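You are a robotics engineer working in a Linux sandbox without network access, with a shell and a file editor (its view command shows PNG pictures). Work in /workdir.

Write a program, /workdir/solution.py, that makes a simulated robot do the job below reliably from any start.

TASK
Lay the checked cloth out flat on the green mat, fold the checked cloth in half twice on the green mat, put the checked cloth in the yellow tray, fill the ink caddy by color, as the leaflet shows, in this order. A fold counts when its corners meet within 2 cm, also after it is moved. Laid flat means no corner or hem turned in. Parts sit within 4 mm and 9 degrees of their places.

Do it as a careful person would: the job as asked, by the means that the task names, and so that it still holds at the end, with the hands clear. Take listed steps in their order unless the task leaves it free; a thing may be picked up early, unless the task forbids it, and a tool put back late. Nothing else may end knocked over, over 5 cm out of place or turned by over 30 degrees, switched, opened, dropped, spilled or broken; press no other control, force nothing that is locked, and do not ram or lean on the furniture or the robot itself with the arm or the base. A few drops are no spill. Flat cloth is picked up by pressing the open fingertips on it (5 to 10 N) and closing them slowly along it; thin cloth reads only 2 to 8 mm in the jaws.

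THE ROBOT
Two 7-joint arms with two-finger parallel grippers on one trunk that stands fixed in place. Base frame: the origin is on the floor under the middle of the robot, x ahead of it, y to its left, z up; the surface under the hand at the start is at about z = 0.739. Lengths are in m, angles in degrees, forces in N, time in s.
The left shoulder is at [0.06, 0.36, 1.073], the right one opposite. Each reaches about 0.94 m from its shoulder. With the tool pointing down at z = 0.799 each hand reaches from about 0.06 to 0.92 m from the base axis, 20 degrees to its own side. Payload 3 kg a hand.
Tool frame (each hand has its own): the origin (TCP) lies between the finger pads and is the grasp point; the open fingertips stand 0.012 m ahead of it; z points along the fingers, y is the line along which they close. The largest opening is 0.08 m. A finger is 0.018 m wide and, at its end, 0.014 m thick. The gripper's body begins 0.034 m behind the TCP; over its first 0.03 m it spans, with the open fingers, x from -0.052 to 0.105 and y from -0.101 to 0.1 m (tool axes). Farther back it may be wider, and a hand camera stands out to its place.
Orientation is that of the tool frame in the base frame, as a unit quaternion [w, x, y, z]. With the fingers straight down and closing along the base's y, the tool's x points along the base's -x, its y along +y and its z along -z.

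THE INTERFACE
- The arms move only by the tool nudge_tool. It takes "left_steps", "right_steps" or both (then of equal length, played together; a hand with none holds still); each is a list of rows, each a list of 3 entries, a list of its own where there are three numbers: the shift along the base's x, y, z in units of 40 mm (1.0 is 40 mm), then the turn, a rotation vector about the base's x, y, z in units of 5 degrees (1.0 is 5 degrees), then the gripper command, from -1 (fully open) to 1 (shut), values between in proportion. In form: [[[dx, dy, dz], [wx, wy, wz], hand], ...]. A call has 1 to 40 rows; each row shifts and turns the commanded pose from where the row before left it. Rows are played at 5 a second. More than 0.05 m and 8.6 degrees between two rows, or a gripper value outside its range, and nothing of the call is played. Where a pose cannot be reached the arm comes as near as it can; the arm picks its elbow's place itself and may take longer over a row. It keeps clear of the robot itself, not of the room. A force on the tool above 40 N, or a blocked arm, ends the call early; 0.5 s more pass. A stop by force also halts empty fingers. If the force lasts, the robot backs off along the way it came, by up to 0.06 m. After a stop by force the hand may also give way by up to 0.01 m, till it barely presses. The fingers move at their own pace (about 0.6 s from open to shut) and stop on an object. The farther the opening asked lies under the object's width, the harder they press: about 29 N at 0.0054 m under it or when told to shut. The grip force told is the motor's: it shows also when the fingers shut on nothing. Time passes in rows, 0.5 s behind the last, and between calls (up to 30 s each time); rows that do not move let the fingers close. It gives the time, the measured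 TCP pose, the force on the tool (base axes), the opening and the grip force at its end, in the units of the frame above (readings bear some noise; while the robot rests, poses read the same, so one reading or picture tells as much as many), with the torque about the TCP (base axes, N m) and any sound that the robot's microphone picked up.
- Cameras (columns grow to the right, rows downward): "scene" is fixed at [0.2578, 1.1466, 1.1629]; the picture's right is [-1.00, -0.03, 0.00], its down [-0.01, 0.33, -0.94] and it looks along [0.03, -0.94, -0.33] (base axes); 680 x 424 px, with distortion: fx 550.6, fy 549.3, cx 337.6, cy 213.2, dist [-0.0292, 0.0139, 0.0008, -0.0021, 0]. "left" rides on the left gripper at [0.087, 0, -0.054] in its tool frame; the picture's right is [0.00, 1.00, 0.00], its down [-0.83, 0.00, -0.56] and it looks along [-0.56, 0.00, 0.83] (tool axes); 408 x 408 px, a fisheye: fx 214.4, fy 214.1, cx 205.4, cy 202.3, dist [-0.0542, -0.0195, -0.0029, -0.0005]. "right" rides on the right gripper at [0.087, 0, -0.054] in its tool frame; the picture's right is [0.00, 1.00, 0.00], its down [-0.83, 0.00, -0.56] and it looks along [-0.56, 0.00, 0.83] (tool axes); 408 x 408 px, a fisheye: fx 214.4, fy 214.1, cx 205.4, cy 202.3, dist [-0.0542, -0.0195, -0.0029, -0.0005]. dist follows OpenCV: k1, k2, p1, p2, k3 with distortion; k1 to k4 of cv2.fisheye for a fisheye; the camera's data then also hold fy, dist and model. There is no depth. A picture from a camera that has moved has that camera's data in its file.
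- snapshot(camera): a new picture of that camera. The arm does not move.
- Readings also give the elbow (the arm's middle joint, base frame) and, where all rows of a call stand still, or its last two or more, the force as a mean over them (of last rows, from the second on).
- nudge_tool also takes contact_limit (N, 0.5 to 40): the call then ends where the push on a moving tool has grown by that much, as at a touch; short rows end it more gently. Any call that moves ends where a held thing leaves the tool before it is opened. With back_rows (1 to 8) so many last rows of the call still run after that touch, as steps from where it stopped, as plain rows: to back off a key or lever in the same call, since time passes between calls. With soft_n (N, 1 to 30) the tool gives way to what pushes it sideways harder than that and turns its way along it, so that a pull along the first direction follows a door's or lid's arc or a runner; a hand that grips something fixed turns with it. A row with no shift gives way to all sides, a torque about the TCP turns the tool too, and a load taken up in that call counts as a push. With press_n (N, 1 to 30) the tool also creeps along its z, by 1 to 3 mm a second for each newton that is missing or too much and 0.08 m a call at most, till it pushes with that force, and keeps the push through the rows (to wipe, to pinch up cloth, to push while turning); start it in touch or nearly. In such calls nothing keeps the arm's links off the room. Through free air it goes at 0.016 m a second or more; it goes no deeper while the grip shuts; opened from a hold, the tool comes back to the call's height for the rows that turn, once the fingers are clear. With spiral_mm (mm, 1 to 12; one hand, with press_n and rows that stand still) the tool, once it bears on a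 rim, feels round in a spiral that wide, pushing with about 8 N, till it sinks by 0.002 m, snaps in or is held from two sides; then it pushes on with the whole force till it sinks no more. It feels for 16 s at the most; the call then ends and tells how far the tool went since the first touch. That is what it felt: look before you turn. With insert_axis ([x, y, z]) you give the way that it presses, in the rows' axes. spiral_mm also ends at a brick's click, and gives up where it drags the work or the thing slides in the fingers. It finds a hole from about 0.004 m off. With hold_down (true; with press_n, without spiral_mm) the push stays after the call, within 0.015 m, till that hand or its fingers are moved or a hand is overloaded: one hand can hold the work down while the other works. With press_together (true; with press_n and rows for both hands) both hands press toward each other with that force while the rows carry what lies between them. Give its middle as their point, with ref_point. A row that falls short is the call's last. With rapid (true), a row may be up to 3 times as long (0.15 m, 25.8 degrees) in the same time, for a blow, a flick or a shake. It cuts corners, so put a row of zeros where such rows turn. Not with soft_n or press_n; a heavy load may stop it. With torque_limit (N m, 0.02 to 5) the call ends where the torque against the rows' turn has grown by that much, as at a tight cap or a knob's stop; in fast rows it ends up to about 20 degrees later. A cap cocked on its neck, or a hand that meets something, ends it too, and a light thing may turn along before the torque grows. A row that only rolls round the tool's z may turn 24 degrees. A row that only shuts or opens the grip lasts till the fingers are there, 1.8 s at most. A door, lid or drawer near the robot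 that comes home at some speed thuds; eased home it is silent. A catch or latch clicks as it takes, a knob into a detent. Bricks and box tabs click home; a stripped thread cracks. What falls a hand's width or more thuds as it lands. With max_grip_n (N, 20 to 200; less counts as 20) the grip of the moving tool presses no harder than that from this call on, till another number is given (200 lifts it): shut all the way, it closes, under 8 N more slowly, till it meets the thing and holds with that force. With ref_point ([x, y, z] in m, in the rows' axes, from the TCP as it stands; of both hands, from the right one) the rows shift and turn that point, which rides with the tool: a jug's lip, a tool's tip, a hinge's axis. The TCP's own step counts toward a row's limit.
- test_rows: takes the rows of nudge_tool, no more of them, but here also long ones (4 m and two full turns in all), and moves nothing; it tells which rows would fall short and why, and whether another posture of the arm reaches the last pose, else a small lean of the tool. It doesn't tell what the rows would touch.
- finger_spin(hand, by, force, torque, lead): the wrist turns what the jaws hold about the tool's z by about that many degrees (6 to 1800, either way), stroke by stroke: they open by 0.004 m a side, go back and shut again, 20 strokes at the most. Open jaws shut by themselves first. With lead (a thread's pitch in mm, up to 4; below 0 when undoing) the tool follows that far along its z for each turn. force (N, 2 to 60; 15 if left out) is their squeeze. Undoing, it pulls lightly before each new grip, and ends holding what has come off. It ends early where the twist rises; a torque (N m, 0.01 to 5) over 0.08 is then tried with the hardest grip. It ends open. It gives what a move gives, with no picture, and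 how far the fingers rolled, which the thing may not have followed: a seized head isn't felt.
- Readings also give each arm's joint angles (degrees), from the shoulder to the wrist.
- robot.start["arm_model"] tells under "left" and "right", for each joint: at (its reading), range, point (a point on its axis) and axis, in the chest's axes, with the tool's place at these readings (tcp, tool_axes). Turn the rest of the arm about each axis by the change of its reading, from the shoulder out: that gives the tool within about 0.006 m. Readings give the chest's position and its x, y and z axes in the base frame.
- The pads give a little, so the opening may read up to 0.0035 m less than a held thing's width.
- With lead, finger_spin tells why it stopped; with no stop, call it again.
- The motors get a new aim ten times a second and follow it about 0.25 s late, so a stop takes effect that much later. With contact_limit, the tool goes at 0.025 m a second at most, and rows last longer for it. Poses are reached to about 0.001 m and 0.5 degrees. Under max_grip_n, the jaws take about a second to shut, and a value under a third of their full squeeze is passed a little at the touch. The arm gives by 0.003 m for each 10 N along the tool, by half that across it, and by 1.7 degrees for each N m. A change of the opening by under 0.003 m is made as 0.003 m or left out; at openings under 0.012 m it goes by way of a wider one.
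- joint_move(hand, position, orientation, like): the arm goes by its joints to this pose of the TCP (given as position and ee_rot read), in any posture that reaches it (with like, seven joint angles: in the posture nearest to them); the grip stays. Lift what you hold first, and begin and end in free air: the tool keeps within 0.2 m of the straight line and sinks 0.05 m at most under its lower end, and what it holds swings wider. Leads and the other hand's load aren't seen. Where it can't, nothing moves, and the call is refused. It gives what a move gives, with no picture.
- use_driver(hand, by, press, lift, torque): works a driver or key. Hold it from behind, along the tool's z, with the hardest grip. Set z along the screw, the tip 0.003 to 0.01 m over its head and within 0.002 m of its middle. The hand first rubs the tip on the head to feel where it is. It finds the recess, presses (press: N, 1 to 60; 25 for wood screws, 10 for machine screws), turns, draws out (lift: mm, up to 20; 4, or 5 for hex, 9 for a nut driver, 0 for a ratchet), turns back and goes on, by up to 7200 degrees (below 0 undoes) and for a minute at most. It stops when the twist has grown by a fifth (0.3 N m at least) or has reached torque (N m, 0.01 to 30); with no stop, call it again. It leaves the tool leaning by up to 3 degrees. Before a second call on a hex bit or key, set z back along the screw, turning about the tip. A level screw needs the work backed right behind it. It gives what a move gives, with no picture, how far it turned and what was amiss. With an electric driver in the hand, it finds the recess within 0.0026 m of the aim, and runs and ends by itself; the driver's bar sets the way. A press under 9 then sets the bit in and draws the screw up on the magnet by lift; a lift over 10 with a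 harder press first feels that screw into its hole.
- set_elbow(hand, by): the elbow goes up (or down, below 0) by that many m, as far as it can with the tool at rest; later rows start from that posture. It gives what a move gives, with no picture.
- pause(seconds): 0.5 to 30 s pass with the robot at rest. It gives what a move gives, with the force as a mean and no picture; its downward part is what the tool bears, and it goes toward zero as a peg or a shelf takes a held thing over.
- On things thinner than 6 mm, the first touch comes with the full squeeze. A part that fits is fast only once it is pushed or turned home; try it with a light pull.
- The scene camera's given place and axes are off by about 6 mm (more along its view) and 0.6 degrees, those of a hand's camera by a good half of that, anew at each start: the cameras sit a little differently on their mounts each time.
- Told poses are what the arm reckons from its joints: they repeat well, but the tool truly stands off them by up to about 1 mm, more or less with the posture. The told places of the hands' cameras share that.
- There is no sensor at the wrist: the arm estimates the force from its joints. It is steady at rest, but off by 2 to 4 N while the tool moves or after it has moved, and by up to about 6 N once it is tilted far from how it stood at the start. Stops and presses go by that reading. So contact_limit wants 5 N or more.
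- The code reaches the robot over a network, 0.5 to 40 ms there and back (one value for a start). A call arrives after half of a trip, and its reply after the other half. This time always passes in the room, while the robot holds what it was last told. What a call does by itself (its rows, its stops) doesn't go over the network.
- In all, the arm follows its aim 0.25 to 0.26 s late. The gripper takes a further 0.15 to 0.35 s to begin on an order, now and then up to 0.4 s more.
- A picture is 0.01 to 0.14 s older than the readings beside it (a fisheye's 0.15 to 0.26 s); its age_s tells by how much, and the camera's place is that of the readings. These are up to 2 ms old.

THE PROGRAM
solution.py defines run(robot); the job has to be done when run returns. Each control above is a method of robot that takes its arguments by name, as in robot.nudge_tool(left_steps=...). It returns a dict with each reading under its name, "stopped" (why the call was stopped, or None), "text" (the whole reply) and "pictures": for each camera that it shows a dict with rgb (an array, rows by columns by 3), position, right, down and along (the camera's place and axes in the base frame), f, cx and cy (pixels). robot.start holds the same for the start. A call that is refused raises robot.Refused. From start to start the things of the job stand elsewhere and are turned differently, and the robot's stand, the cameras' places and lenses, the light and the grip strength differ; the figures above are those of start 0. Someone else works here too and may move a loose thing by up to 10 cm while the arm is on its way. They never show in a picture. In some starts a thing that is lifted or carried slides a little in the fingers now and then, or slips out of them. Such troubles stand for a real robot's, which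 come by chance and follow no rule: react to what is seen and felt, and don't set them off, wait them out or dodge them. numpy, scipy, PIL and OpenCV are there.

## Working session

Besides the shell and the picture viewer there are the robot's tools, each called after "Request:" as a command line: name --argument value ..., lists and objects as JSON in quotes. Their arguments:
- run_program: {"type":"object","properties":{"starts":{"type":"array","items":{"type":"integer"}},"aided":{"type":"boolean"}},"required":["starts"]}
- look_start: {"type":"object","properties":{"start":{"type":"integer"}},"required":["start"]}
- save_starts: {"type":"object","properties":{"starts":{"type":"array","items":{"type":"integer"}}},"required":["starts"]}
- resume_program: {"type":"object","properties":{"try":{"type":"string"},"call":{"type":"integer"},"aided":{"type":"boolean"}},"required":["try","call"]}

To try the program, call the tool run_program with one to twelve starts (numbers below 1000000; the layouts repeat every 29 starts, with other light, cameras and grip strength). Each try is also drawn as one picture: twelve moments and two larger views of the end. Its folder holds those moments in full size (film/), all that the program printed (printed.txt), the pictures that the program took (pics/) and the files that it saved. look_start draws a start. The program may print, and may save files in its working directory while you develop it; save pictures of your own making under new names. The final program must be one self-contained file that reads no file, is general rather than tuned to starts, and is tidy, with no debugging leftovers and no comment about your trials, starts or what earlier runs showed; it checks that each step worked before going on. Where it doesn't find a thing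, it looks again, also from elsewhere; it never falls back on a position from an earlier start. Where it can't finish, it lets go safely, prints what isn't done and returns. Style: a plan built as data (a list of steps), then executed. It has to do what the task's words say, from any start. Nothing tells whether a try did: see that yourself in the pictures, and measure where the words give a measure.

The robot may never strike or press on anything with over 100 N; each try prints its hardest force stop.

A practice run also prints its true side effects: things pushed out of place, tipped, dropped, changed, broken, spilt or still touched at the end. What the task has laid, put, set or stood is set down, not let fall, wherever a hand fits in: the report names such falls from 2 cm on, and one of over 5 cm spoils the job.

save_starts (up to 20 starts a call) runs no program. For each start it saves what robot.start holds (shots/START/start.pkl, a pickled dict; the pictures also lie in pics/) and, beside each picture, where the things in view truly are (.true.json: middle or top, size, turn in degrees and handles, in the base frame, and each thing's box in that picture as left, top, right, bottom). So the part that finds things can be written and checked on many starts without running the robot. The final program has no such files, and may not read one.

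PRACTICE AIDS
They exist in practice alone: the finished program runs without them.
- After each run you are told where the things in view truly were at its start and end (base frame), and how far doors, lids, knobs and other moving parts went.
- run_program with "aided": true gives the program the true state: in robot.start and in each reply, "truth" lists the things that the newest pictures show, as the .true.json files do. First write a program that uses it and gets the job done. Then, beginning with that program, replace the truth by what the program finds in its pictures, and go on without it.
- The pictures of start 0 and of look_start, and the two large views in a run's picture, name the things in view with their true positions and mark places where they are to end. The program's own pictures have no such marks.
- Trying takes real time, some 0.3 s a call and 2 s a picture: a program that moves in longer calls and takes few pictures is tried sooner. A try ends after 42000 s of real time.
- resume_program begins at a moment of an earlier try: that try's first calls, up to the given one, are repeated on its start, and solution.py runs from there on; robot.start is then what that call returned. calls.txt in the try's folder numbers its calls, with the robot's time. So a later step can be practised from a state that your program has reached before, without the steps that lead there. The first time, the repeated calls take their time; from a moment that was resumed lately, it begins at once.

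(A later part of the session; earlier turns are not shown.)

Request:
run_program --starts '[0,7,20,25,13]' --aided true

```text
start 0: the program ran to its end; ended at 62 s after 49 calls; force stops 0; side effects: none; picture: runs/023_start0/film.png
truly, at the start (base frame, m): checked cloth middle [0.328, 0.424, 0.734], its own corners [[0.221, 0.569, 0.667], [0.217, 0.268, 0.691], [0.48, 0.283, 0.742], [0.459, 0.585, 0.74]], 89% lying open; green mat top [0.433, 0.11, 0.741], turned -91.0 degrees; yellow tray top [0.581, 0.479, 0.743], turned -79.0 degrees; pink ink cube middle [0.265, -0.217, 0.75], turned -97.0 degrees; pink dauber middle [0.362, -0.264, 0.765], turned -29.0 degrees; pink ink refill middle [0.402, -0.15, 0.769], turned -87.0 degrees; yellow ink cube middle [0.3, -0.275, 0.75], turned 171.0 degrees; yellow dauber middle [0.316, -0.115, 0.765], turned -15.0 degrees; yellow ink refill middle [0.414, -0.245, 0.769], turned -78.0 degrees; blue ink cube middle [0.259, -0.155, 0.75], turned 32.0 degrees; blue dauber middle [0.318, -0.182, 0.765], turned -92.0 degrees; blue ink refill middle [0.356, -0.317, 0.769], turned -41.0 degrees; ink caddy leaflet middle [0.772, -0.036, 0.872], turned -104.0 degrees; oak ink caddy middle [0.526, -0.216, 0.75], turned -91.0 degrees; yellow tray middle [0.581, 0.479, 0.753], turned -79.0 degrees
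truly, at the end (base frame, m): checked cloth middle [0.328, 0.424, 0.734], its own corners [[0.221, 0.569, 0.667], [0.217, 0.268, 0.691], [0.48, 0.283, 0.742], [0.459, 0.585, 0.74]], 89% lying open; green mat top [0.433, 0.11, 0.741], turned -91.0 degrees; yellow tray top [0.581, 0.479, 0.743], turned -79.0 degrees; pink ink cube middle [0.265, -0.217, 0.75], turned -97.0 degrees; pink dauber middle [0.362, -0.264, 0.765], turned -29.0 degrees; pink ink refill middle [0.402, -0.15, 0.769], turned -87.0 degrees; yellow ink cube middle [0.3, -0.275, 0.75], turned 171.0 degrees; yellow dauber middle [0.316, -0.115, 0.765], turned -15.0 degrees; yellow ink refill middle [0.414, -0.245, 0.769], turned -78.0 degrees; blue ink cube middle [0.259, -0.155, 0.75], turned 32.0 degrees; blue dauber middle [0.318, -0.182, 0.765], turned -92.0 degrees; blue ink refill middle [0.356, -0.317, 0.769], turned -41.0 degrees; oak ink caddy middle [0.526, -0.216, 0.75], turned -91.0 degrees; yellow tray middle [0.581, 0.479, 0.753], turned -79.0 degrees; folded blue baby t-shirt middle [0.438, 0.704, 0.768]; folded blue baby t-shirt middle [0.432, 0.698, 0.749]

start 7: the program ran to its end; ended at 62 s after 50 calls; force stops 0; side effects: none; picture: runs/023_start7/film.png
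truly, at the start (base frame, m): checked cloth middle [0.627, 0.322, 0.735], its own corners [[0.534, 0.498, 0.689], [0.515, 0.198, 0.665], [0.743, 0.151, 0.744], [0.79, 0.45, 0.742]], 86% lying open; green mat top [0.715, -0.021, 0.743], turned -94.0 degrees; yellow tray top [0.883, 0.296, 0.745], turned -95.0 degrees; pink ink cube middle [0.62, -0.446, 0.752], turned -3.0 degrees; pink dauber middle [0.556, -0.293, 0.767], turned -155.0 degrees; pink ink refill middle [0.558, -0.361, 0.771], turned -154.0 degrees; yellow ink cube middle [0.538, -0.417, 0.752], turned -50.0 degrees; yellow dauber middle [0.646, -0.24, 0.767], turned 27.0 degrees; yellow ink refill middle [0.625, -0.372, 0.771], turned -96.0 degrees; blue ink cube middle [0.67, -0.396, 0.752], turned -172.0 degrees; blue dauber middle [0.661, -0.32, 0.767], turned 61.0 degrees; blue ink refill middle [0.673, -0.448, 0.771], turned -91.0 degrees; oak ink caddy middle [0.787, -0.352, 0.752], turned -94.0 degrees
truly, at the end (base frame, m): checked cloth middle [0.627, 0.322, 0.735], its own corners [[0.534, 0.498, 0.689], [0.515, 0.198, 0.665], [0.743, 0.151, 0.744], [0.79, 0.45, 0.742]], 86% lying open; green mat top [0.715, -0.021, 0.743], turned -94.0 degrees; yellow tray top [0.883, 0.296, 0.745], turned -95.0 degrees; pink ink cube middle [0.62, -0.446, 0.752], turned -3.0 degrees; pink dauber middle [0.556, -0.293, 0.767], turned -155.0 degrees; pink ink refill middle [0.558, -0.361, 0.771], turned -154.0 degrees; yellow ink cube middle [0.538, -0.417, 0.752], turned -50.0 degrees; yellow dauber middle [0.646, -0.24, 0.767], turned 27.0 degrees; yellow ink refill middle [0.625, -0.372, 0.771], turned -96.0 degrees; blue ink cube middle [0.67, -0.396, 0.752], turned -172.0 degrees; blue dauber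 middle [0.661, -0.32, 0.767], turned 61.0 degrees; blue ink refill middle [0.673, -0.448, 0.771], turned -91.0 degrees; oak ink caddy middle [0.787, -0.352, 0.752], turned -94.0 degrees; yellow tray middle [0.883, 0.296, 0.755], turned -95.0 degrees; folded blue baby t-shirt middle [0.756, 0.572, 0.77]; folded blue baby t-shirt middle [0.75, 0.566, 0.751]

start 20: the program ran to its end; ended at 66 s after 49 calls; force stops 0; side effects: none; picture: runs/023_start20/film.png
truly, at the start (base frame, m): checked cloth middle [0.365, -0.148, 0.772], its own corners [[0.359, -0.089, 0.749], [0.354, -0.134, 0.746], [0.391, -0.185, 0.747], [0.411, -0.096, 0.746]], 22% lying open; green mat top [0.472, -0.456, 0.747], turned -86.0 degrees; yellow tray top [0.594, -0.098, 0.749], turned -84.0 degrees; pink ink cube middle [0.314, -0.757, 0.756], turned 128.0 degrees; pink dauber middle [0.401, -0.723, 0.771], turned -113.0 degrees; pink ink refill middle [0.326, -0.813, 0.775], turned 95.0 degrees; yellow ink cube middle [0.376, -0.866, 0.756], turned -80.0 degrees; yellow dauber middle [0.467, -0.869, 0.771], turned 129.0 degrees; yellow ink refill middle [0.474, -0.804, 0.775], turned 166.0 degrees; blue ink cube middle [0.314, -0.697, 0.756], turned 89.0 degrees; blue dauber middle [0.461, -0.751, 0.771], turned -101.0 degrees; blue ink refill middle [0.33, -0.9, 0.775], turned 113.0 degrees; folded blue baby t-shirt middle [0.429, 0.137, 0.774]; folded blue baby t-shirt middle [0.424, 0.13, 0.755]; oak ink caddy middle [0.589, -0.774, 0.756], turned -86.0 degrees; ink caddy leaflet middle [0.809, -0.489, 0.878], turned -95.0 degrees
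truly, at the end (base frame, m): checked cloth middle [0.365, -0.148, 0.772], its own corners [[0.359, -0.089, 0.749], [0.354, -0.134, 0.746], [0.391, -0.185, 0.747], [0.411, -0.096, 0.746]], 22% lying open; green mat top [0.472, -0.456, 0.747], turned -86.0 degrees; yellow tray top [0.594, -0.098, 0.749], turned -84.0 degrees; pink ink cube middle [0.314, -0.757, 0.756], turned 128.0 degrees; pink dauber middle [0.401, -0.723, 0.771], turned -113.0 degrees; pink ink refill middle [0.326, -0.813, 0.775], turned 95.0 degrees; yellow ink cube middle [0.376, -0.866, 0.756], turned -80.0 degrees; yellow dauber middle [0.467, -0.869, 0.771], turned 129.0 degrees; yellow ink refill middle [0.474, -0.804, 0.775], turned 166.0 degrees; blue ink cube middle [0.314, -0.697, 0.756], turned 89.0 degrees; blue dauber middle [0.461, -0.751, 0.771], turned -101.0 degrees; blue ink refill middle [0.33, -0.9, 0.775], turned 113.0 degrees; oak ink caddy middle [0.589, -0.774, 0.756], turned -86.0 degrees; folded blue baby t-shirt middle [0.429, 0.137, 0.774]; folded blue baby t-shirt middle [0.424, 0.13, 0.755]

start 25: the program ran to its end; ended at 59 s after 49 calls; force stops 0; side effects: none; picture: runs/023_start25/film.png
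truly, at the start (base frame, m): checked cloth middle [0.455, 0.471, 0.741], its own corners [[0.359, 0.631, 0.682], [0.341, 0.33, 0.685], [0.593, 0.323, 0.746], [0.602, 0.613, 0.754]], 81% lying open; green mat top [0.544, 0.116, 0.745], turned -93.0 degrees; yellow tray top [0.68, 0.477, 0.747], turned -96.0 degrees; pink ink cube middle [0.466, -0.245, 0.754], turned 39.0 degrees; pink dauber middle [0.475, -0.304, 0.769], turned 162.0 degrees; pink ink refill middle [0.508, -0.152, 0.773], turned -44.0 degrees; yellow ink cube middle [0.407, -0.191, 0.754], turned -12.0 degrees; yellow dauber middle [0.457, -0.104, 0.769], turned -129.0 degrees; yellow ink refill middle [0.461, -0.165, 0.773], turned -160.0 degrees; blue ink cube middle [0.38, -0.128, 0.754], turned 27.0 degrees; blue dauber middle [0.381, -0.25, 0.769], turned 158.0 degrees; blue ink refill middle [0.578, -0.114, 0.767], turned -75.0 degrees; oak ink caddy middle [0.621, -0.214, 0.754], turned -93.0 degrees; ink caddy leaflet middle [0.833, -0.09, 0.876], turned -97.0 degrees; yellow tray middle [0.68, 0.477, 0.757], turned -96.0 degrees
truly, at the end (base frame, m): checked cloth middle [0.455, 0.471, 0.741], its own corners [[0.359, 0.631, 0.682], [0.341, 0.33, 0.685], [0.593, 0.323, 0.746], [0.602, 0.613, 0.754]], 81% lying open; green mat top [0.544, 0.116, 0.745], turned -93.0 degrees; yellow tray top [0.68, 0.477, 0.747], turned -96.0 degrees; pink ink cube middle [0.466, -0.245, 0.754], turned 39.0 degrees; pink dauber middle [0.475, -0.304, 0.769], turned 162.0 degrees; pink ink refill middle [0.508, -0.152, 0.773], turned -44.0 degrees; yellow ink cube middle [0.407, -0.191, 0.754], turned -12.0 degrees; yellow dauber middle [0.457, -0.104, 0.769], turned -129.0 degrees; yellow ink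 refill middle [0.461, -0.165, 0.773], turned -160.0 degrees; blue ink cube middle [0.38, -0.128, 0.754], turned 27.0 degrees; blue dauber middle [0.381, -0.25, 0.769], turned 158.0 degrees; blue ink refill middle [0.578, -0.114, 0.767], turned -75.0 degrees; oak ink caddy middle [0.621, -0.214, 0.754], turned -93.0 degrees; yellow tray middle [0.68, 0.477, 0.757], turned -96.0 degrees; folded blue baby t-shirt middle [0.575, 0.71, 0.772]; folded blue baby t-shirt middle [0.569, 0.704, 0.753]

start 13: the program ran to its end; ended at 63 s after 50 calls; force stops 0; side effects: none; picture: runs/023_start13/film.png
truly, at the start (base frame, m): checked cloth middle [0.529, 0.363, 0.742], its own corners [[0.438, 0.513, 0.67], [0.405, 0.214, 0.702], [0.671, 0.213, 0.748], [0.668, 0.512, 0.758]], 88% lying open; green mat top [0.602, 0.009, 0.749], turned -96.0 degrees; yellow tray top [0.83, 0.32, 0.751], turned -108.0 degrees; pink ink cube middle [0.415, -0.305, 0.758], turned -96.0 degrees; pink dauber middle [0.543, -0.331, 0.773], turned 84.0 degrees; pink ink refill middle [0.441, -0.215, 0.777], turned 162.0 degrees; yellow ink cube middle [0.399, -0.374, 0.758], turned -85.0 degrees; yellow dauber middle [0.48, -0.275, 0.773], turned -88.0 degrees; yellow ink refill middle [0.526, -0.389, 0.777], turned -98.0 degrees; blue ink cube middle [0.549, -0.235, 0.758], turned -131.0 degrees; blue dauber middle [0.466, -0.35, 0.773], turned 99.0 degrees; blue ink refill middle [0.542, -0.285, 0.777], turned -94.0 degrees; oak ink caddy middle [0.664, -0.325, 0.758], turned -96.0 degrees; ink caddy leaflet middle [0.946, -0.108, 0.88], turned -110.0 degrees; yellow tray middle [0.83, 0.32, 0.761], turned -108.0 degrees; folded blue baby t-shirt middle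 [0.663, 0.6, 0.776]
truly, at the end (base frame, m): checked cloth middle [0.529, 0.363, 0.742], its own corners [[0.438, 0.513, 0.67], [0.405, 0.214, 0.702], [0.671, 0.213, 0.748], [0.668, 0.512, 0.758]], 88% lying open; green mat top [0.602, 0.009, 0.749], turned -96.0 degrees; yellow tray top [0.83, 0.32, 0.751], turned -108.0 degrees; pink ink cube middle [0.415, -0.305, 0.758], turned -96.0 degrees; pink dauber middle [0.543, -0.331, 0.773], turned 84.0 degrees; pink ink refill middle [0.441, -0.215, 0.777], turned 162.0 degrees; yellow ink cube middle [0.399, -0.374, 0.758], turned -85.0 degrees; yellow dauber middle [0.48, -0.275, 0.773], turned -88.0 degrees; yellow ink refill middle [0.526, -0.389, 0.777], turned -98.0 degrees; blue ink cube middle [0.549, -0.235, 0.758], turned -131.0 degrees; blue dauber middle [0.466, -0.35, 0.773], turned 99.0 degrees; blue ink refill middle [0.542, -0.285, 0.777], turned -94.0 degrees; yellow tray middle [0.83, 0.32, 0.761], turned -108.0 degrees; oak ink caddy middle [0.664, -0.325, 0.758], turned -96.0 degrees; folded blue baby t-shirt middle [0.663, 0.6, 0.776]; folded blue baby t-shirt middle [0.657, 0.595, 0.757]
```

```bash
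cd /workdir/runs; for d in $(ls | tail -5); do echo $d; cat $d/log.txt | sed 's/array//g; s/np.float64//g'; done
```

```text
023_start0
survey Rect(centre=([0.4346, 0.111 ]), size=([0.3678, 0.4078]), yaw=(-0.7474404316071078)) 0.7410 {'left': ([ 0.0015, -0.0048,  0.0068,  0.0029, -0.0021, -0.0004]), 'right': ([-0.0006,  0.0029, -0.0003, -0.0061, -0.0107, -0.0034])} {'name': 'green mat', 'top': [0.433, 0.11, 0.741], 'size': [0.41, 0.37], 'yaw': -91.0}
023_start13
survey Rect(centre=([0.6037, 0.0094]), size=([0.366, 0.406]), yaw=(-6.357559640381864)) 0.7493 {'left': ([ 0.0016, -0.    ,  0.0088,  0.0057,  0.0022,  0.0032]), 'right': ([-0.0013,  0.0021, -0.0069, -0.0042,  0.0034,  0.0023])} {'name': 'green mat', 'top': [0.602, 0.009, 0.749], 'size': [0.41, 0.37], 'yaw': -96.0}
023_start20
survey Rect(centre=([ 0.4712, -0.4556]), size=([0.3686, 0.4086]), yaw=(3.625031253262492)) 0.7464 {'left': ([-0.0003, -0.0012, -0.0057, -0.0017,  0.0009,  0.0013]), 'right': ([ 0.0011,  0.0011,  0.0029, -0.0046,  0.0021,  0.0029])} {'name': 'green mat', 'top': [0.472, -0.456, 0.747], 'size': [0.41, 0.37], 'yaw': -86.0}
023_start25
survey Rect(centre=([0.5443, 0.117 ]), size=([0.3638, 0.4038]), yaw=(-3.7009558409091268)) 0.7447 {'left': ([ 0.0043,  0.0013, -0.0003,  0.0033, -0.0022,  0.0019]), 'right': ([-0.0001,  0.0052,  0.0062,  0.0096,  0.0046,  0.0073])} {'name': 'green mat', 'top': [0.544, 0.116, 0.745], 'size': [0.41, 0.37], 'yaw': -93.0}
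023_start7
survey Rect(centre=([ 0.7149, -0.0217]), size=([0.3681, 0.4081]), yaw=(-4.162052375500671)) 0.7430 {'left': ([-0.0015, -0.0019, -0.005 ,  0.0008, -0.0014, -0.0117]), 'right': ([-0.0029, -0.0038, -0.0007, -0.0096,  0.0021, -0.0101])} {'name': 'green mat', 'top': [0.715, -0.021, 0.743], 'size': [0.41, 0.37], 'yaw': -94.0}
```

```bash
cd /workdir && ls src exp tools runs && wc -l src/* && cat src/00_head.py src/10_geometry.py src/20_camera.py
```

```text
exp:
base0.py
cal_0.pkl
cal_13.pkl
cal_20.pkl
cal_25.pkl
cal_7.pkl
dev.py
e1.py
e10.py
e11.py
e2.py
e3.py
e4.py
e5.py
e6.py
e7.py
e8.py
e9.py
k

runs:
003_start20
004_start0
005_start0
007_start0
008_start0
009_start0
010_start0
011_start0
012_start0
013_start0
014_start0
015_start0
016_start0
017_start0
018_start0
019_start0
020_start0
021_start0
022_start0
023_start0
023_start13
023_start20
023_start25
023_start7

src:
00_head.py
10_geometry.py
20_camera.py
30_arms.py
40_table.py

tools:
build.sh
common.py
sn.py
sol.py
t1.py
t2.py
   27 src/00_head.py
  146 src/10_geometry.py
   73 src/20_camera.py
  108 src/30_arms.py
  204 src/40_table.py
  558 total
"""Lay out, fold twice and stow the checked cloth, then fill the ink caddy by colour.

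Lengths are in metres and angles in degrees, in the robot's base frame.
"""
from dataclasses import dataclass, field
from itertools import product

import cv2
import numpy as np
from scipy import ndimage
from scipy.optimize import least_squares, minimize
from scipy.spatial import cKDTree
from scipy.spatial.transform import Rotation

HANDS = ("left", "right")
OTHER = {"left": "right", "right": "left"}
SIDE = {"left": 1.0, "right": -1.0}
UP = np.array([0.0, 0.0, 1.0])
ROUGH_TABLE_Z = 0.739
FULL_OPENING = 0.08
FINGERTIP = 0.013


class Trouble(Exception):
    """Something did not go as it should."""


# ---------------------------------------------------------------- geometry

def unit(v):
    v = np.asarray(v, float)
    return v / max(np.linalg.norm(v), 1e-12)


def heading(angle):
    return np.array([np.cos(np.radians(angle)), np.sin(np.radians(angle))])


def angle_of(v):
    return float(np.degrees(np.arctan2(v[1], v[0])))


def wrap(angle, period=360.0):
    return (angle + period / 2) % period - period / 2


def left_of(v):
    return np.array([-v[1], v[0]])


def at(xy, z):
    """Points of the plan view, lifted to the height z."""
    xy = np.asarray(xy, float)[..., :2]
    return np.concatenate([xy, np.broadcast_to(np.asarray(z, float)[..., None], xy[..., :1].shape)], -1)


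def turn(axis, angle):
    return Rotation.from_rotvec(unit(axis) * np.radians(angle))


def facing(yaw, lean=0.0):
    """Fingers down with the camera behind them, seen along yaw; lean swings the fingertips ahead."""
    return turn(UP, yaw) * turn([0, 1, 0], 180.0 - lean)


@dataclass
class Pose:
    p: np.ndarray
    r: Rotation

    def shifted(self, shift):
        return Pose(self.p + shift, self.r)

    def raised(self, height):
        return self.shifted(UP * height)

    def towards(self, other, share):
        swing = (other.r * self.r.inv()).as_rotvec()
        return Pose(self.p + (other.p - self.p) * share, Rotation.from_rotvec(swing * share) * self.r)

    def gap(self, other):
        """Distance and angle to another pose."""
        return np.linalg.norm(other.p - self.p), np.degrees((other.r * self.r.inv()).magnitude())

    @property
    def yaw(self):
        return wrap(angle_of(self.r.apply([0, 1, 0])) - 90.0)


@dataclass
class Rect:
    """A rectangle in the plan view; size[0] lies along yaw."""
    centre: np.ndarray
    size: np.ndarray
    yaw: float

    @property
    def axes(self):
        return np.array([heading(self.yaw), heading(self.yaw + 90)])

    def world(self, local):
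        return self.centre + np.asarray(local, float) @ self.axes

    def local(self, xy):
        return (np.asarray(xy, float)[..., :2] - self.centre) @ self.axes.T

    def corners(self):
        return self.world(np.array([[1, 1], [-1, 1], [-1, -1], [1, -1]]) * self.size / 2)

    def inset(self, xy):
        """How far points lie inside the rectangle; below 0 for those outside."""
        return (self.size / 2 - np.abs(self.local(xy))).min(-1)

    def seen_along(self, yaw):
        """The same rectangle, described by the side that runs most nearly along yaw."""
        quarters = round(wrap(yaw - self.yaw) / 90)
        return Rect(self.centre, self.size[::-1] if quarters % 2 else self.size, wrap(self.yaw + 90 * quarters))

    @staticmethod
    def around(points):
        centre, size, yaw = cv2.minAreaRect(np.asarray(points, np.float32) * 1000)
        return Rect(np.array(centre) / 1000, np.array(size) / 1000, yaw)


class Grid:
    """A raster over a rectangle of the plan view."""

    def __init__(self, rect, cell):
        self.rect, self.cell = rect, cell
        self.shape = tuple(np.round(rect.size / cell).astype(int))
        self.xy = self.world(np.stack(np.indices(self.shape), -1))

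    def world(self, index):
        return self.rect.world((np.asarray(index) - (np.array(self.shape) - 1) / 2) * self.cell)

    def index(self, xy):
        return self.rect.local(xy) / self.cell + (np.array(self.shape) - 1) / 2

    def read(self, raster, xy):
        """The raster's values at points; 0 outside it."""
        index = self.index(xy)
        values = ndimage.map_coordinates(raster.astype(np.float32), index.reshape(-1, 2).T, order=1)
        return values.reshape(index.shape[:-1])

    def disc(self, radius):
        across = 2 * max(1, round(radius / self.cell)) + 1
        return cv2.getStructuringElement(cv2.MORPH_ELLIPSE, (across, across))

    def grown(self, mask, radius):
        """The mask widened by radius, or narrowed where that is below 0."""
        operation = cv2.dilate if radius > 0 else cv2.erode
        return operation(mask.astype(np.uint8), self.disc(abs(radius)), borderValue=0) > 0

    def closed(self, mask, radius):
        return self.grown(self.grown(mask, radius), -radius)

    def opened(self, mask, radius):
        return self.grown(self.grown(mask, -radius), radius)

    def area(self, mask):
        return mask.sum() * self.cell ** 2

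    def patches(self, mask, least_area):
        """The connected parts of a mask, the largest first."""
        labels, _ = ndimage.label(mask)
        sizes = np.bincount(labels.ravel())[1:] * self.cell ** 2
        return [labels == k + 1 for k in np.argsort(-sizes) if sizes[k] >= least_area]

    def outline(self, mask):
        contours, _ = cv2.findContours(mask.astype(np.uint8), cv2.RETR_EXTERNAL, cv2.CHAIN_APPROX_NONE)
        return self.world(max(contours, key=len)[:, 0, ::-1])


# ---------------------------------------------------------------- cameras

class Picture:
    """A hand camera's picture. The mount corrects the camera's told place: a shift and a turn in its own axes."""
    WIDEST_RAY = 1.03
    BODY_SLOPE = 0.34
    FINGER_BOXES = ((0.011, -0.002, 0.017, -0.011, 0.015), (0.014, 0.001, 0.030, -0.040, -0.008))

    def __init__(self, data, tool, opening, mount):
        self.data, self.tool, self.opening = data, tool, opening
        self.rgb = np.asarray(data["rgb"], np.float32)
        self.focal = np.array([data["f"], data["fy"]])
        self.middle = np.array([data["cx"], data["cy"]])
        self.angles = np.linspace(0, 1.3, 400)
        self.radii = self.angles * np.polyval([*data["dist"][::-1], 1.0], self.angles ** 2)
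        self.remount(mount)
        self.clear = self.unhidden_pixels()

    def remount(self, mount):
        told = Rotation.from_matrix(np.array([self.data[k] for k in ("right", "down", "along")]).T)
        self.eye = np.asarray(self.data["position"]) + told.apply(mount[:3])
        self.axes = (told * Rotation.from_rotvec(mount[3:])).as_matrix()

    def pixels(self, points):
        seen = (np.asarray(points) - self.eye) @ self.axes
        off_axis = np.maximum(np.hypot(seen[..., 0], seen[..., 1]), 1e-9)
        radius = np.interp(np.arctan2(off_axis, seen[..., 2]), self.angles, self.radii, right=3.0)
        return self.middle + self.focal * seen[..., :2] * (radius / off_axis)[..., None]

    def rays(self, pixels):
        spread = (np.asarray(pixels, float) - self.middle) / self.focal
        radius = np.maximum(np.linalg.norm(spread, axis=-1, keepdims=True), 1e-9)
        angle = np.interp(radius, self.radii, self.angles)
        return np.concatenate([spread / radius * np.sin(angle), np.cos(angle)], -1) @ self.axes.T

    def on_level(self, pixels, z):
        rays = self.rays(pixels)
        return self.eye + rays * ((z - self.eye[2]) / np.minimum(rays[..., 2:], -1e-3))

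    def unhidden_pixels(self):
        """The pixels inside the lens's circle that neither the fingers nor the gripper's body cover."""
        clear = np.zeros(self.rgb.shape[:2], np.uint8)
        radius = self.focal[0] * np.interp(self.WIDEST_RAY, self.angles, self.radii)
        cv2.circle(clear, tuple(np.round(self.middle).astype(int).tolist()), int(radius), 1, -1)
        for side, (half, inner, outer, back, front) in product((1, -1), self.FINGER_BOXES):
            box = np.array(list(product((-half, half), (inner, outer), (back, front))))
            box[:, 1] = side * (box[:, 1] + self.opening / 2)
            corners = self.pixels(self.tool.p + self.tool.r.apply(box))
            cv2.fillConvexPoly(clear, cv2.convexHull(np.round(corners).astype(np.int32)), 0)
        rays = self.rays(np.stack(np.indices(clear.shape)[::-1], -1)) @ self.tool.r.as_matrix()
        clear[rays[..., 2] < -self.BODY_SLOPE * rays[..., 0]] = 0
        return clear

    def colours(self, points):
        """The colours seen at a 2-D array of points, and which of the points are in view."""
        pixels = self.pixels(points).astype(np.float32)
        return (cv2.remap(self.rgb, pixels, None, cv2.INTER_LINEAR, borderMode=cv2.BORDER_REPLICATE),
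                cv2.remap(self.clear, pixels, None, cv2.INTER_NEAREST) > 0)


def plan_view(pictures, grid, z):
    """The level z as seen from above, each spot taken from the camera nearest to it."""
    rgb = np.zeros(grid.shape + (3,), np.float32)
    best = np.full(grid.shape, np.inf)
    points = at(grid.xy, z)
    for picture in pictures:
        colours, seen = picture.colours(points)
        distance = np.where(seen, np.linalg.norm(points - picture.eye, axis=-1), np.inf)
        rgb[distance < best] = colours[distance < best]
        best = np.minimum(best, distance)
    return rgb, np.isfinite(best)
```

```bash
cd /workdir && cat src/30_arms.py src/40_table.py
```

```text
# ---------------------------------------------------------------- arms

class Arms:
    """Moves the two hands by absolute poses and openings, and takes their cameras' pictures."""
    ROW_TIME = 0.2
    WRIST_BACK, WRIST_ASIDE = 0.207, 0.088
    STRETCH_RANGE = (0.235, 0.712)

    def __init__(self, robot):
        self.robot = robot
        self.state = robot.start
        chest = np.array(robot.start["chest position"])
        self.shoulder = {h: chest + [0.06, 0.36 * SIDE[h], 0.0] for h in HANDS}
        self.asked_opening = {h: FULL_OPENING for h in HANDS}
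        self.mount = {h: np.zeros(6) for h in HANDS}

    def pose(self, hand):
        w, x, y, z = self.state[hand + "_ee_rot"]
        return Pose(np.array(self.state[hand + "_position"]), Rotation.from_quat([x, y, z, w]))

    def opening(self, hand):
        return self.state[hand + "_opening"]

    def picture(self, hand):
        data = self.robot.snapshot(camera=hand)["pictures"][hand]
        return Picture(data, self.pose(hand), self.opening(hand), self.mount[hand])

    def bearing(self, hand, xy):
        return angle_of(np.asarray(xy)[:2] - self.shoulder[hand][:2])

    def twist(self, hand, pose):
        """How far the wrist is rolled from the middle of its range."""
        return wrap(pose.yaw - self.bearing(hand, pose.p) + 45 * SIDE[hand])

    def reserve(self, hand, *poses):
        """How much reach is left at the worst of the poses; below 0 where one is out of reach."""
        least = np.inf
        for pose in poses:
            x, y, z = pose.r.inv().apply(self.shoulder[hand] - pose.p)
            stretch = np.hypot(np.hypot(x, y) - self.WRIST_ASIDE, z + self.WRIST_BACK)
            least = min(least, stretch - self.STRETCH_RANGE[0], self.STRETCH_RANGE[1] - stretch,
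                        (152 - abs(self.twist(hand, pose))) * 0.004)
        return least

    def play(self, tracks, **options):
        """Plays a list of (pose, opening) for each hand, a row for each entry. Tells why it stopped, if it did."""
        rows = {}
        for hand, track in tracks.items():
            before = [self.pose(hand)] + [pose for pose, _ in track]
            rows[hand] = [[((pose.p - last.p) / 0.04).tolist(),
                           ((pose.r * last.r.inv()).as_rotvec(degrees=True) / 5).tolist(),
                           float(np.clip(1 - 2 * opening / FULL_OPENING, -1, 1))]
                          for last, (pose, opening) in zip(before, track)]
            self.asked_opening[hand] = track[-1][1]
        for first in range(0, max(map(len, rows.values())), 40):
            steps = {hand + "_steps": rows[hand][first:first + 40] for hand in rows}
            self.state = self.robot.nudge_tool(**steps, **options)
            if self.state["stopped"]:
                break
        return self.state["stopped"]

    def between(self, hand, start, goal, share):
        """A pose on the way to the goal, with the wrist rolling the way round that its range allows."""
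        roll = (self.twist(hand, goal) - self.twist(hand, start)
                + wrap(self.bearing(hand, goal.p) - self.bearing(hand, start.p)))
        if abs(wrap(goal.yaw - start.yaw)) < 20:
            roll = wrap(goal.yaw - start.yaw)
        pose = start.towards(Pose(goal.p, turn(UP, -roll) * goal.r), share)
        return Pose(pose.p, turn(UP, roll * share) * pose.r)

    def glide(self, goals, speed=0.2, opening=None, **options):
        """One straight move of each given hand, easing off at the end. Tells why it stopped, if it did."""
        starts = {hand: self.pose(hand) for hand in goals}
        rows = 1.0
        for hand, goal in goals.items():
            distance, angle = starts[hand].gap(self.between(hand, starts[hand], goal, 0.1))
            rows = max(rows, 10 * distance / (speed * self.ROW_TIME), 10 * angle / 7.5)
        pace = np.ones(int(np.ceil(rows)))
        if speed > 0.06 and rows > 1:
            pace = np.r_[0.5, pace[1:], 0.45, 0.15]
        shares = np.cumsum(pace) / pace.sum()
        return self.play({hand: [(self.between(hand, starts[hand], goal, share),
                                  self.asked_opening[hand] if opening is None else opening) for share in shares]
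                          for hand, goal in goals.items()}, **options)

    def move(self, goals, speed=0.2, opening=None, within=0.004):
        """Brings each given hand to its goal, or raises Trouble."""
        for _ in range(3):
            stopped = self.glide(goals, speed, opening)
            gaps = np.array([self.pose(hand).gap(goal) for hand, goal in goals.items()]).max(0)
            if gaps[0] <= within and gaps[1] <= 0.5 + 400 * within:
                return
            if stopped and "force" in stopped:
                raise Trouble("a hand met something on its way")
        if gaps[0] > within + 0.006 or gaps[1] > 5:
            raise Trouble("a hand cannot reach its goal")

    def lift(self, hands, height, speed=0.15):
        self.move({hand: self.pose(hand).raised(height) for hand in hands}, speed, within=0.01)

    def set_opening(self, hands, opening, **options):
        return self.play({hand: [(self.pose(hand), opening)] for hand in hands}, **options)

    def touch_down(self, hand, goal, force=5.0, speed=0.015):
        """Goes slowly towards the goal until the hand meets something; tells whether it did."""
        return bool(self.glide({hand: goal}, speed, contact_limit=force))


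# ---------------------------------------------------------------- colours

def greenness(rgb):
    red, green, blue = np.moveaxis(rgb, -1, 0)
    return np.where(green > 0.95 * blue, (green - red) / (green + red + 12), 0.0)


def redness(rgb):
    red, green, blue = np.moveaxis(rgb, -1, 0)
    return (red - green - np.maximum(green - blue, 0)) / (red + green + 12)


def yellowness(rgb):
    red, green, blue = np.moveaxis(rgb, -1, 0)
    return (np.minimum(red, green) - blue - 0.5 * np.abs(red - green)) / (green + blue + 12)


def blueness(rgb):
    red, green, blue = np.moveaxis(rgb, -1, 0)
    return np.where(blue > green, (blue - red) / (blue + red + 12), 0.0)


def without_cast(rgb, bare_table):
    """The colours rescaled so that the bare table, which covers much of the given mask, is grey."""
    samples = rgb[bare_table]
    if len(samples) < 30:
        return rgb
    paleness = samples.min(1)
    pale = samples[paleness >= np.percentile(paleness, 60)]
    unclipped = pale[pale.max(1) < 250]
    white = np.median(unclipped if len(unclipped) > 0.2 * len(pale) else pale, 0) + 1
    return rgb * (white.mean() / white)


# ---------------------------------------------------------------- table and mat

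MAT_SIZE = np.array([0.37, 0.41])
MAT_THICKNESS = 0.002


def rough_mat(pictures):
    """The mat's place from its green, or None where too little of it shows."""
    grid = Grid(Rect(np.array([0.62, 0.0]), np.array([1.0, 2.0]), 0.0), 0.005)
    green, other = np.zeros(grid.shape, bool), np.zeros(grid.shape, bool)
    for picture in pictures:
        rgb, seen = picture.colours(at(grid.xy, ROUGH_TABLE_Z))
        green |= seen & (greenness(rgb) > 0.15)
        other |= seen & ~grid.closed(redness(rgb) > 0.2, 0.02)
    patches = grid.patches(grid.opened(green, 0.01), 0.4 * MAT_SIZE.prod())
    if not patches:
        return None
    votes = cv2.GaussianBlur(np.where(patches[0], 1.0, -1.0 * other), (0, 0), 1.0)
    spots = Grid(Rect(np.zeros(2), MAT_SIZE, 0.0), 0.005).xy
    box = Rect.around(grid.xy[patches[0]]).seen_along(0)

    def placed(v):
        return Rect(box.centre + v[:2] / 100, MAT_SIZE, box.yaw + v[2])

    return placed(minimize(lambda v: -grid.read(votes, placed(v).world(spots)).mean(), np.zeros(3),
                           method="Nelder-Mead", options={"initial_simplex": np.vstack([np.zeros(3), np.eye(3)])}).x)


def mat_edge_pixels(picture):
    """Where the mat's green meets the bare table, to a fraction of a pixel."""
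    rgb = cv2.GaussianBlur(picture.rgb, (0, 0), 0.8)
    green = ndimage.binary_opening(greenness(rgb) > 0.13, iterations=2)
    spoilt = ndimage.binary_dilation((redness(rgb) > 0.2) | (picture.clear == 0), iterations=7)
    rim = np.argwhere(green & ~ndimage.binary_erosion(green) & ~spoilt)
    outward = -np.stack(np.gradient(ndimage.gaussian_filter(green * 1.0, 2.5)), -1)[tuple(rim.T)]
    outward /= np.maximum(np.linalg.norm(outward, axis=1, keepdims=True), 1e-9)
    steps = np.linspace(-3.5, 4.5, 17)
    profile = ndimage.map_coordinates(rgb[..., 0], (rim + steps[:, None, None] * outward).T, order=1)
    dark, light = profile[:, :1], profile[:, -1:]
    rise = np.clip((profile - dark) / np.maximum(light - dark, 1), 0, 1)
    edge = rim + outward * (steps[-1] + 0.25 - 0.5 * rise.sum(1, keepdims=True))
    return edge[light[:, 0] > 1.8 * dark[:, 0], ::-1]


class Table:
    """Knows where the mat lies and how high, and brings the hands and their cameras about over it."""

    def __init__(self, arms):
        self.arms = arms
        self.mat = None
        self.mat_z = ROUGH_TABLE_Z + MAT_THICKNESS

    @property
    def z(self):
        return self.mat_z - MAT_THICKNESS

    def within_reach(self, hand, pose, reserve=0.02):
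        """The pose, shifted along the line from the shoulder as little as it takes to reach it."""
        outward = at(heading(self.arms.bearing(hand, pose.p)), 0)
        options = [pose.shifted(outward * shift) for shift in sorted(np.arange(-0.5, 0.3, 0.01), key=abs)]
        return next((p for p in options if self.arms.reserve(hand, p) >= reserve), pose)

    def rest_pose(self, hand, clear_of):
        """A place for an idle hand, up and well to its own side of the given point."""
        aside = np.clip(SIDE[hand] * clear_of[1] + 0.42, 0.30, 0.85)
        xy = np.array([0.38, SIDE[hand] * aside])
        return Pose(at(xy, self.z + 0.27), facing(self.arms.bearing(hand, xy)))

    def make_room(self, hand, xy):
        """Takes the other hand out of the way of work at xy."""
        other = OTHER[hand]
        now, rest = self.arms.pose(other), self.rest_pose(other, xy)
        if SIDE[other] * (rest.p[1] - now.p[1]) > 0.07:
            self.travel({other: rest})

    def travel(self, goals, opening=None, clearance=0.11, speed=0.24):
        """Takes hands to their goals, keeping that high over the table on the way."""
        def lifted(pose):
            return pose.raised(max(0.0, self.z + clearance - pose.p[2]))

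        starts = {hand: self.arms.pose(hand) for hand in goals}
        if any(pose.p[2] < self.z + clearance - 0.01 for pose in starts.values()):
            self.arms.move({hand: lifted(pose) for hand, pose in starts.items()}, speed, within=0.01)
        self.arms.move({hand: lifted(pose) for hand, pose in goals.items()}, speed, opening, within=0.008)
        if any(pose.p[2] < self.z + clearance for pose in goals.values()):
            self.arms.move(goals, min(speed, 0.15))

    def look_from(self, hand, pose):
        pose = self.within_reach(hand, pose)
        self.make_room(hand, pose.p)
        self.travel({hand: pose}, FULL_OPENING)
        return self.arms.picture(hand)

    def look_at(self, hand, xy, height, yaw=None, lean=-12.0):
        """A picture of the spot xy from about that height."""
        yaw = self.arms.bearing(hand, xy) if yaw is None else yaw
        r = facing(yaw, lean)
        eye = at(xy - heading(yaw) * 0.05 * height, self.z + height)
        return self.look_from(hand, Pose(eye - r.apply([0.087, 0.0, -0.054]), r))

    def nearer_hand(self, xy):
        return min(HANDS, key=lambda hand: abs(np.linalg.norm(xy - self.arms.shoulder[hand][:2]) - 0.45))

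    def find_mat(self):
        arms = self.arms
        pictures = [arms.picture(hand) for hand in HANDS]
        for aside in (0.22, 0.6, None):
            self.mat = rough_mat(pictures)
            if self.mat is not None:
                return
            if aside is not None:
                self.travel({h: Pose(np.array([0.45, aside * SIDE[h], 1.15]), facing(0)) for h in HANDS})
                pictures += [arms.picture(hand) for hand in HANDS]
        raise Trouble("the green mat is not to be seen")

    def survey(self):
        """Finds the mat, feels its height, and learns from its edges how the cameras sit on the hands."""
        self.find_mat()
        feeler = self.nearer_hand(self.mat.centre)
        views = {}
        for hand in (OTHER[feeler], feeler):
            bearing = self.arms.bearing(hand, self.mat.centre)
            views[hand] = [self.look_at(hand, self.mat.centre, height, bearing + swing * SIDE[hand], lean)
                           for height, swing, lean in ((0.24, 50, -20), (0.32, 0, -10), (0.18, -30, 5),
                                                       (0.22, -100, -15))]
        self.fit_cameras(views, height_felt=False)
        self.feel_mat(feeler, views[feeler])
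        self.fit_cameras(views, height_felt=True)

    def feel_mat(self, hand, pictures):
        grid = Grid(self.mat, 0.005)
        rgb, _ = plan_view(pictures, grid, self.mat_z)
        room = ndimage.distance_transform_edt(np.pad(grid.closed(greenness(rgb) > 0.12, 0.005), 1))[1:-1, 1:-1]
        spot = grid.world(np.unravel_index(room.argmax(), room.shape))
        pose = Pose(at(spot, self.mat_z + FINGERTIP), facing(self.arms.pose(hand).yaw))
        self.travel({hand: pose.raised(0.018)}, opening=0.02)
        if not self.arms.touch_down(hand, pose.raised(-0.02)):
            raise Trouble("the mat is not where it was seen")
        self.mat_z = self.arms.pose(hand).p[2] - FINGERTIP
        self.arms.lift([hand], 0.1)

    def fit_cameras(self, views, height_felt):
        edges = {hand: [mat_edge_pixels(picture) for picture in views[hand]] for hand in HANDS}
        mount_spread = np.array([0.004] * 3 + [0.007] * 3)

        def unpack(v):
            mat = Rect(self.mat.centre + v[:2] * 0.01, MAT_SIZE + v[4] * 0.001, self.mat.yaw + v[2])
            z = self.mat_z + (0.0 if height_felt else v[3] * 0.01)
            return mat, z, dict(zip(HANDS, v[5:].reshape(2, 6) * mount_spread))

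        def misses(v):
            mat, z, mounts = unpack(v)
            out = []
            for hand in HANDS:
                for picture, pixels in zip(views[hand], edges[hand]):
                    picture.remount(mounts[hand])
                    points = picture.on_level(pixels, z)
                    pixel_size = ((points - picture.eye) ** 2).sum(1) / (picture.eye[2] - z) / picture.focal[0]
                    out.append(mat.inset(points) / pixel_size)
            return np.concatenate(out)

        v = np.zeros(17)
        for gate, scale in ((15.0, 2.0), (2.0, 0.4)):
            near = np.abs(misses(v)) < gate
            if near.sum() < 600:
                raise Trouble("the mat's edges are not to be made out")
            v = least_squares(lambda v: np.r_[misses(v)[near], 0.3 * v], v, loss="soft_l1", f_scale=scale).x
        self.mat, self.mat_z, self.arms.mount = unpack(v)
```

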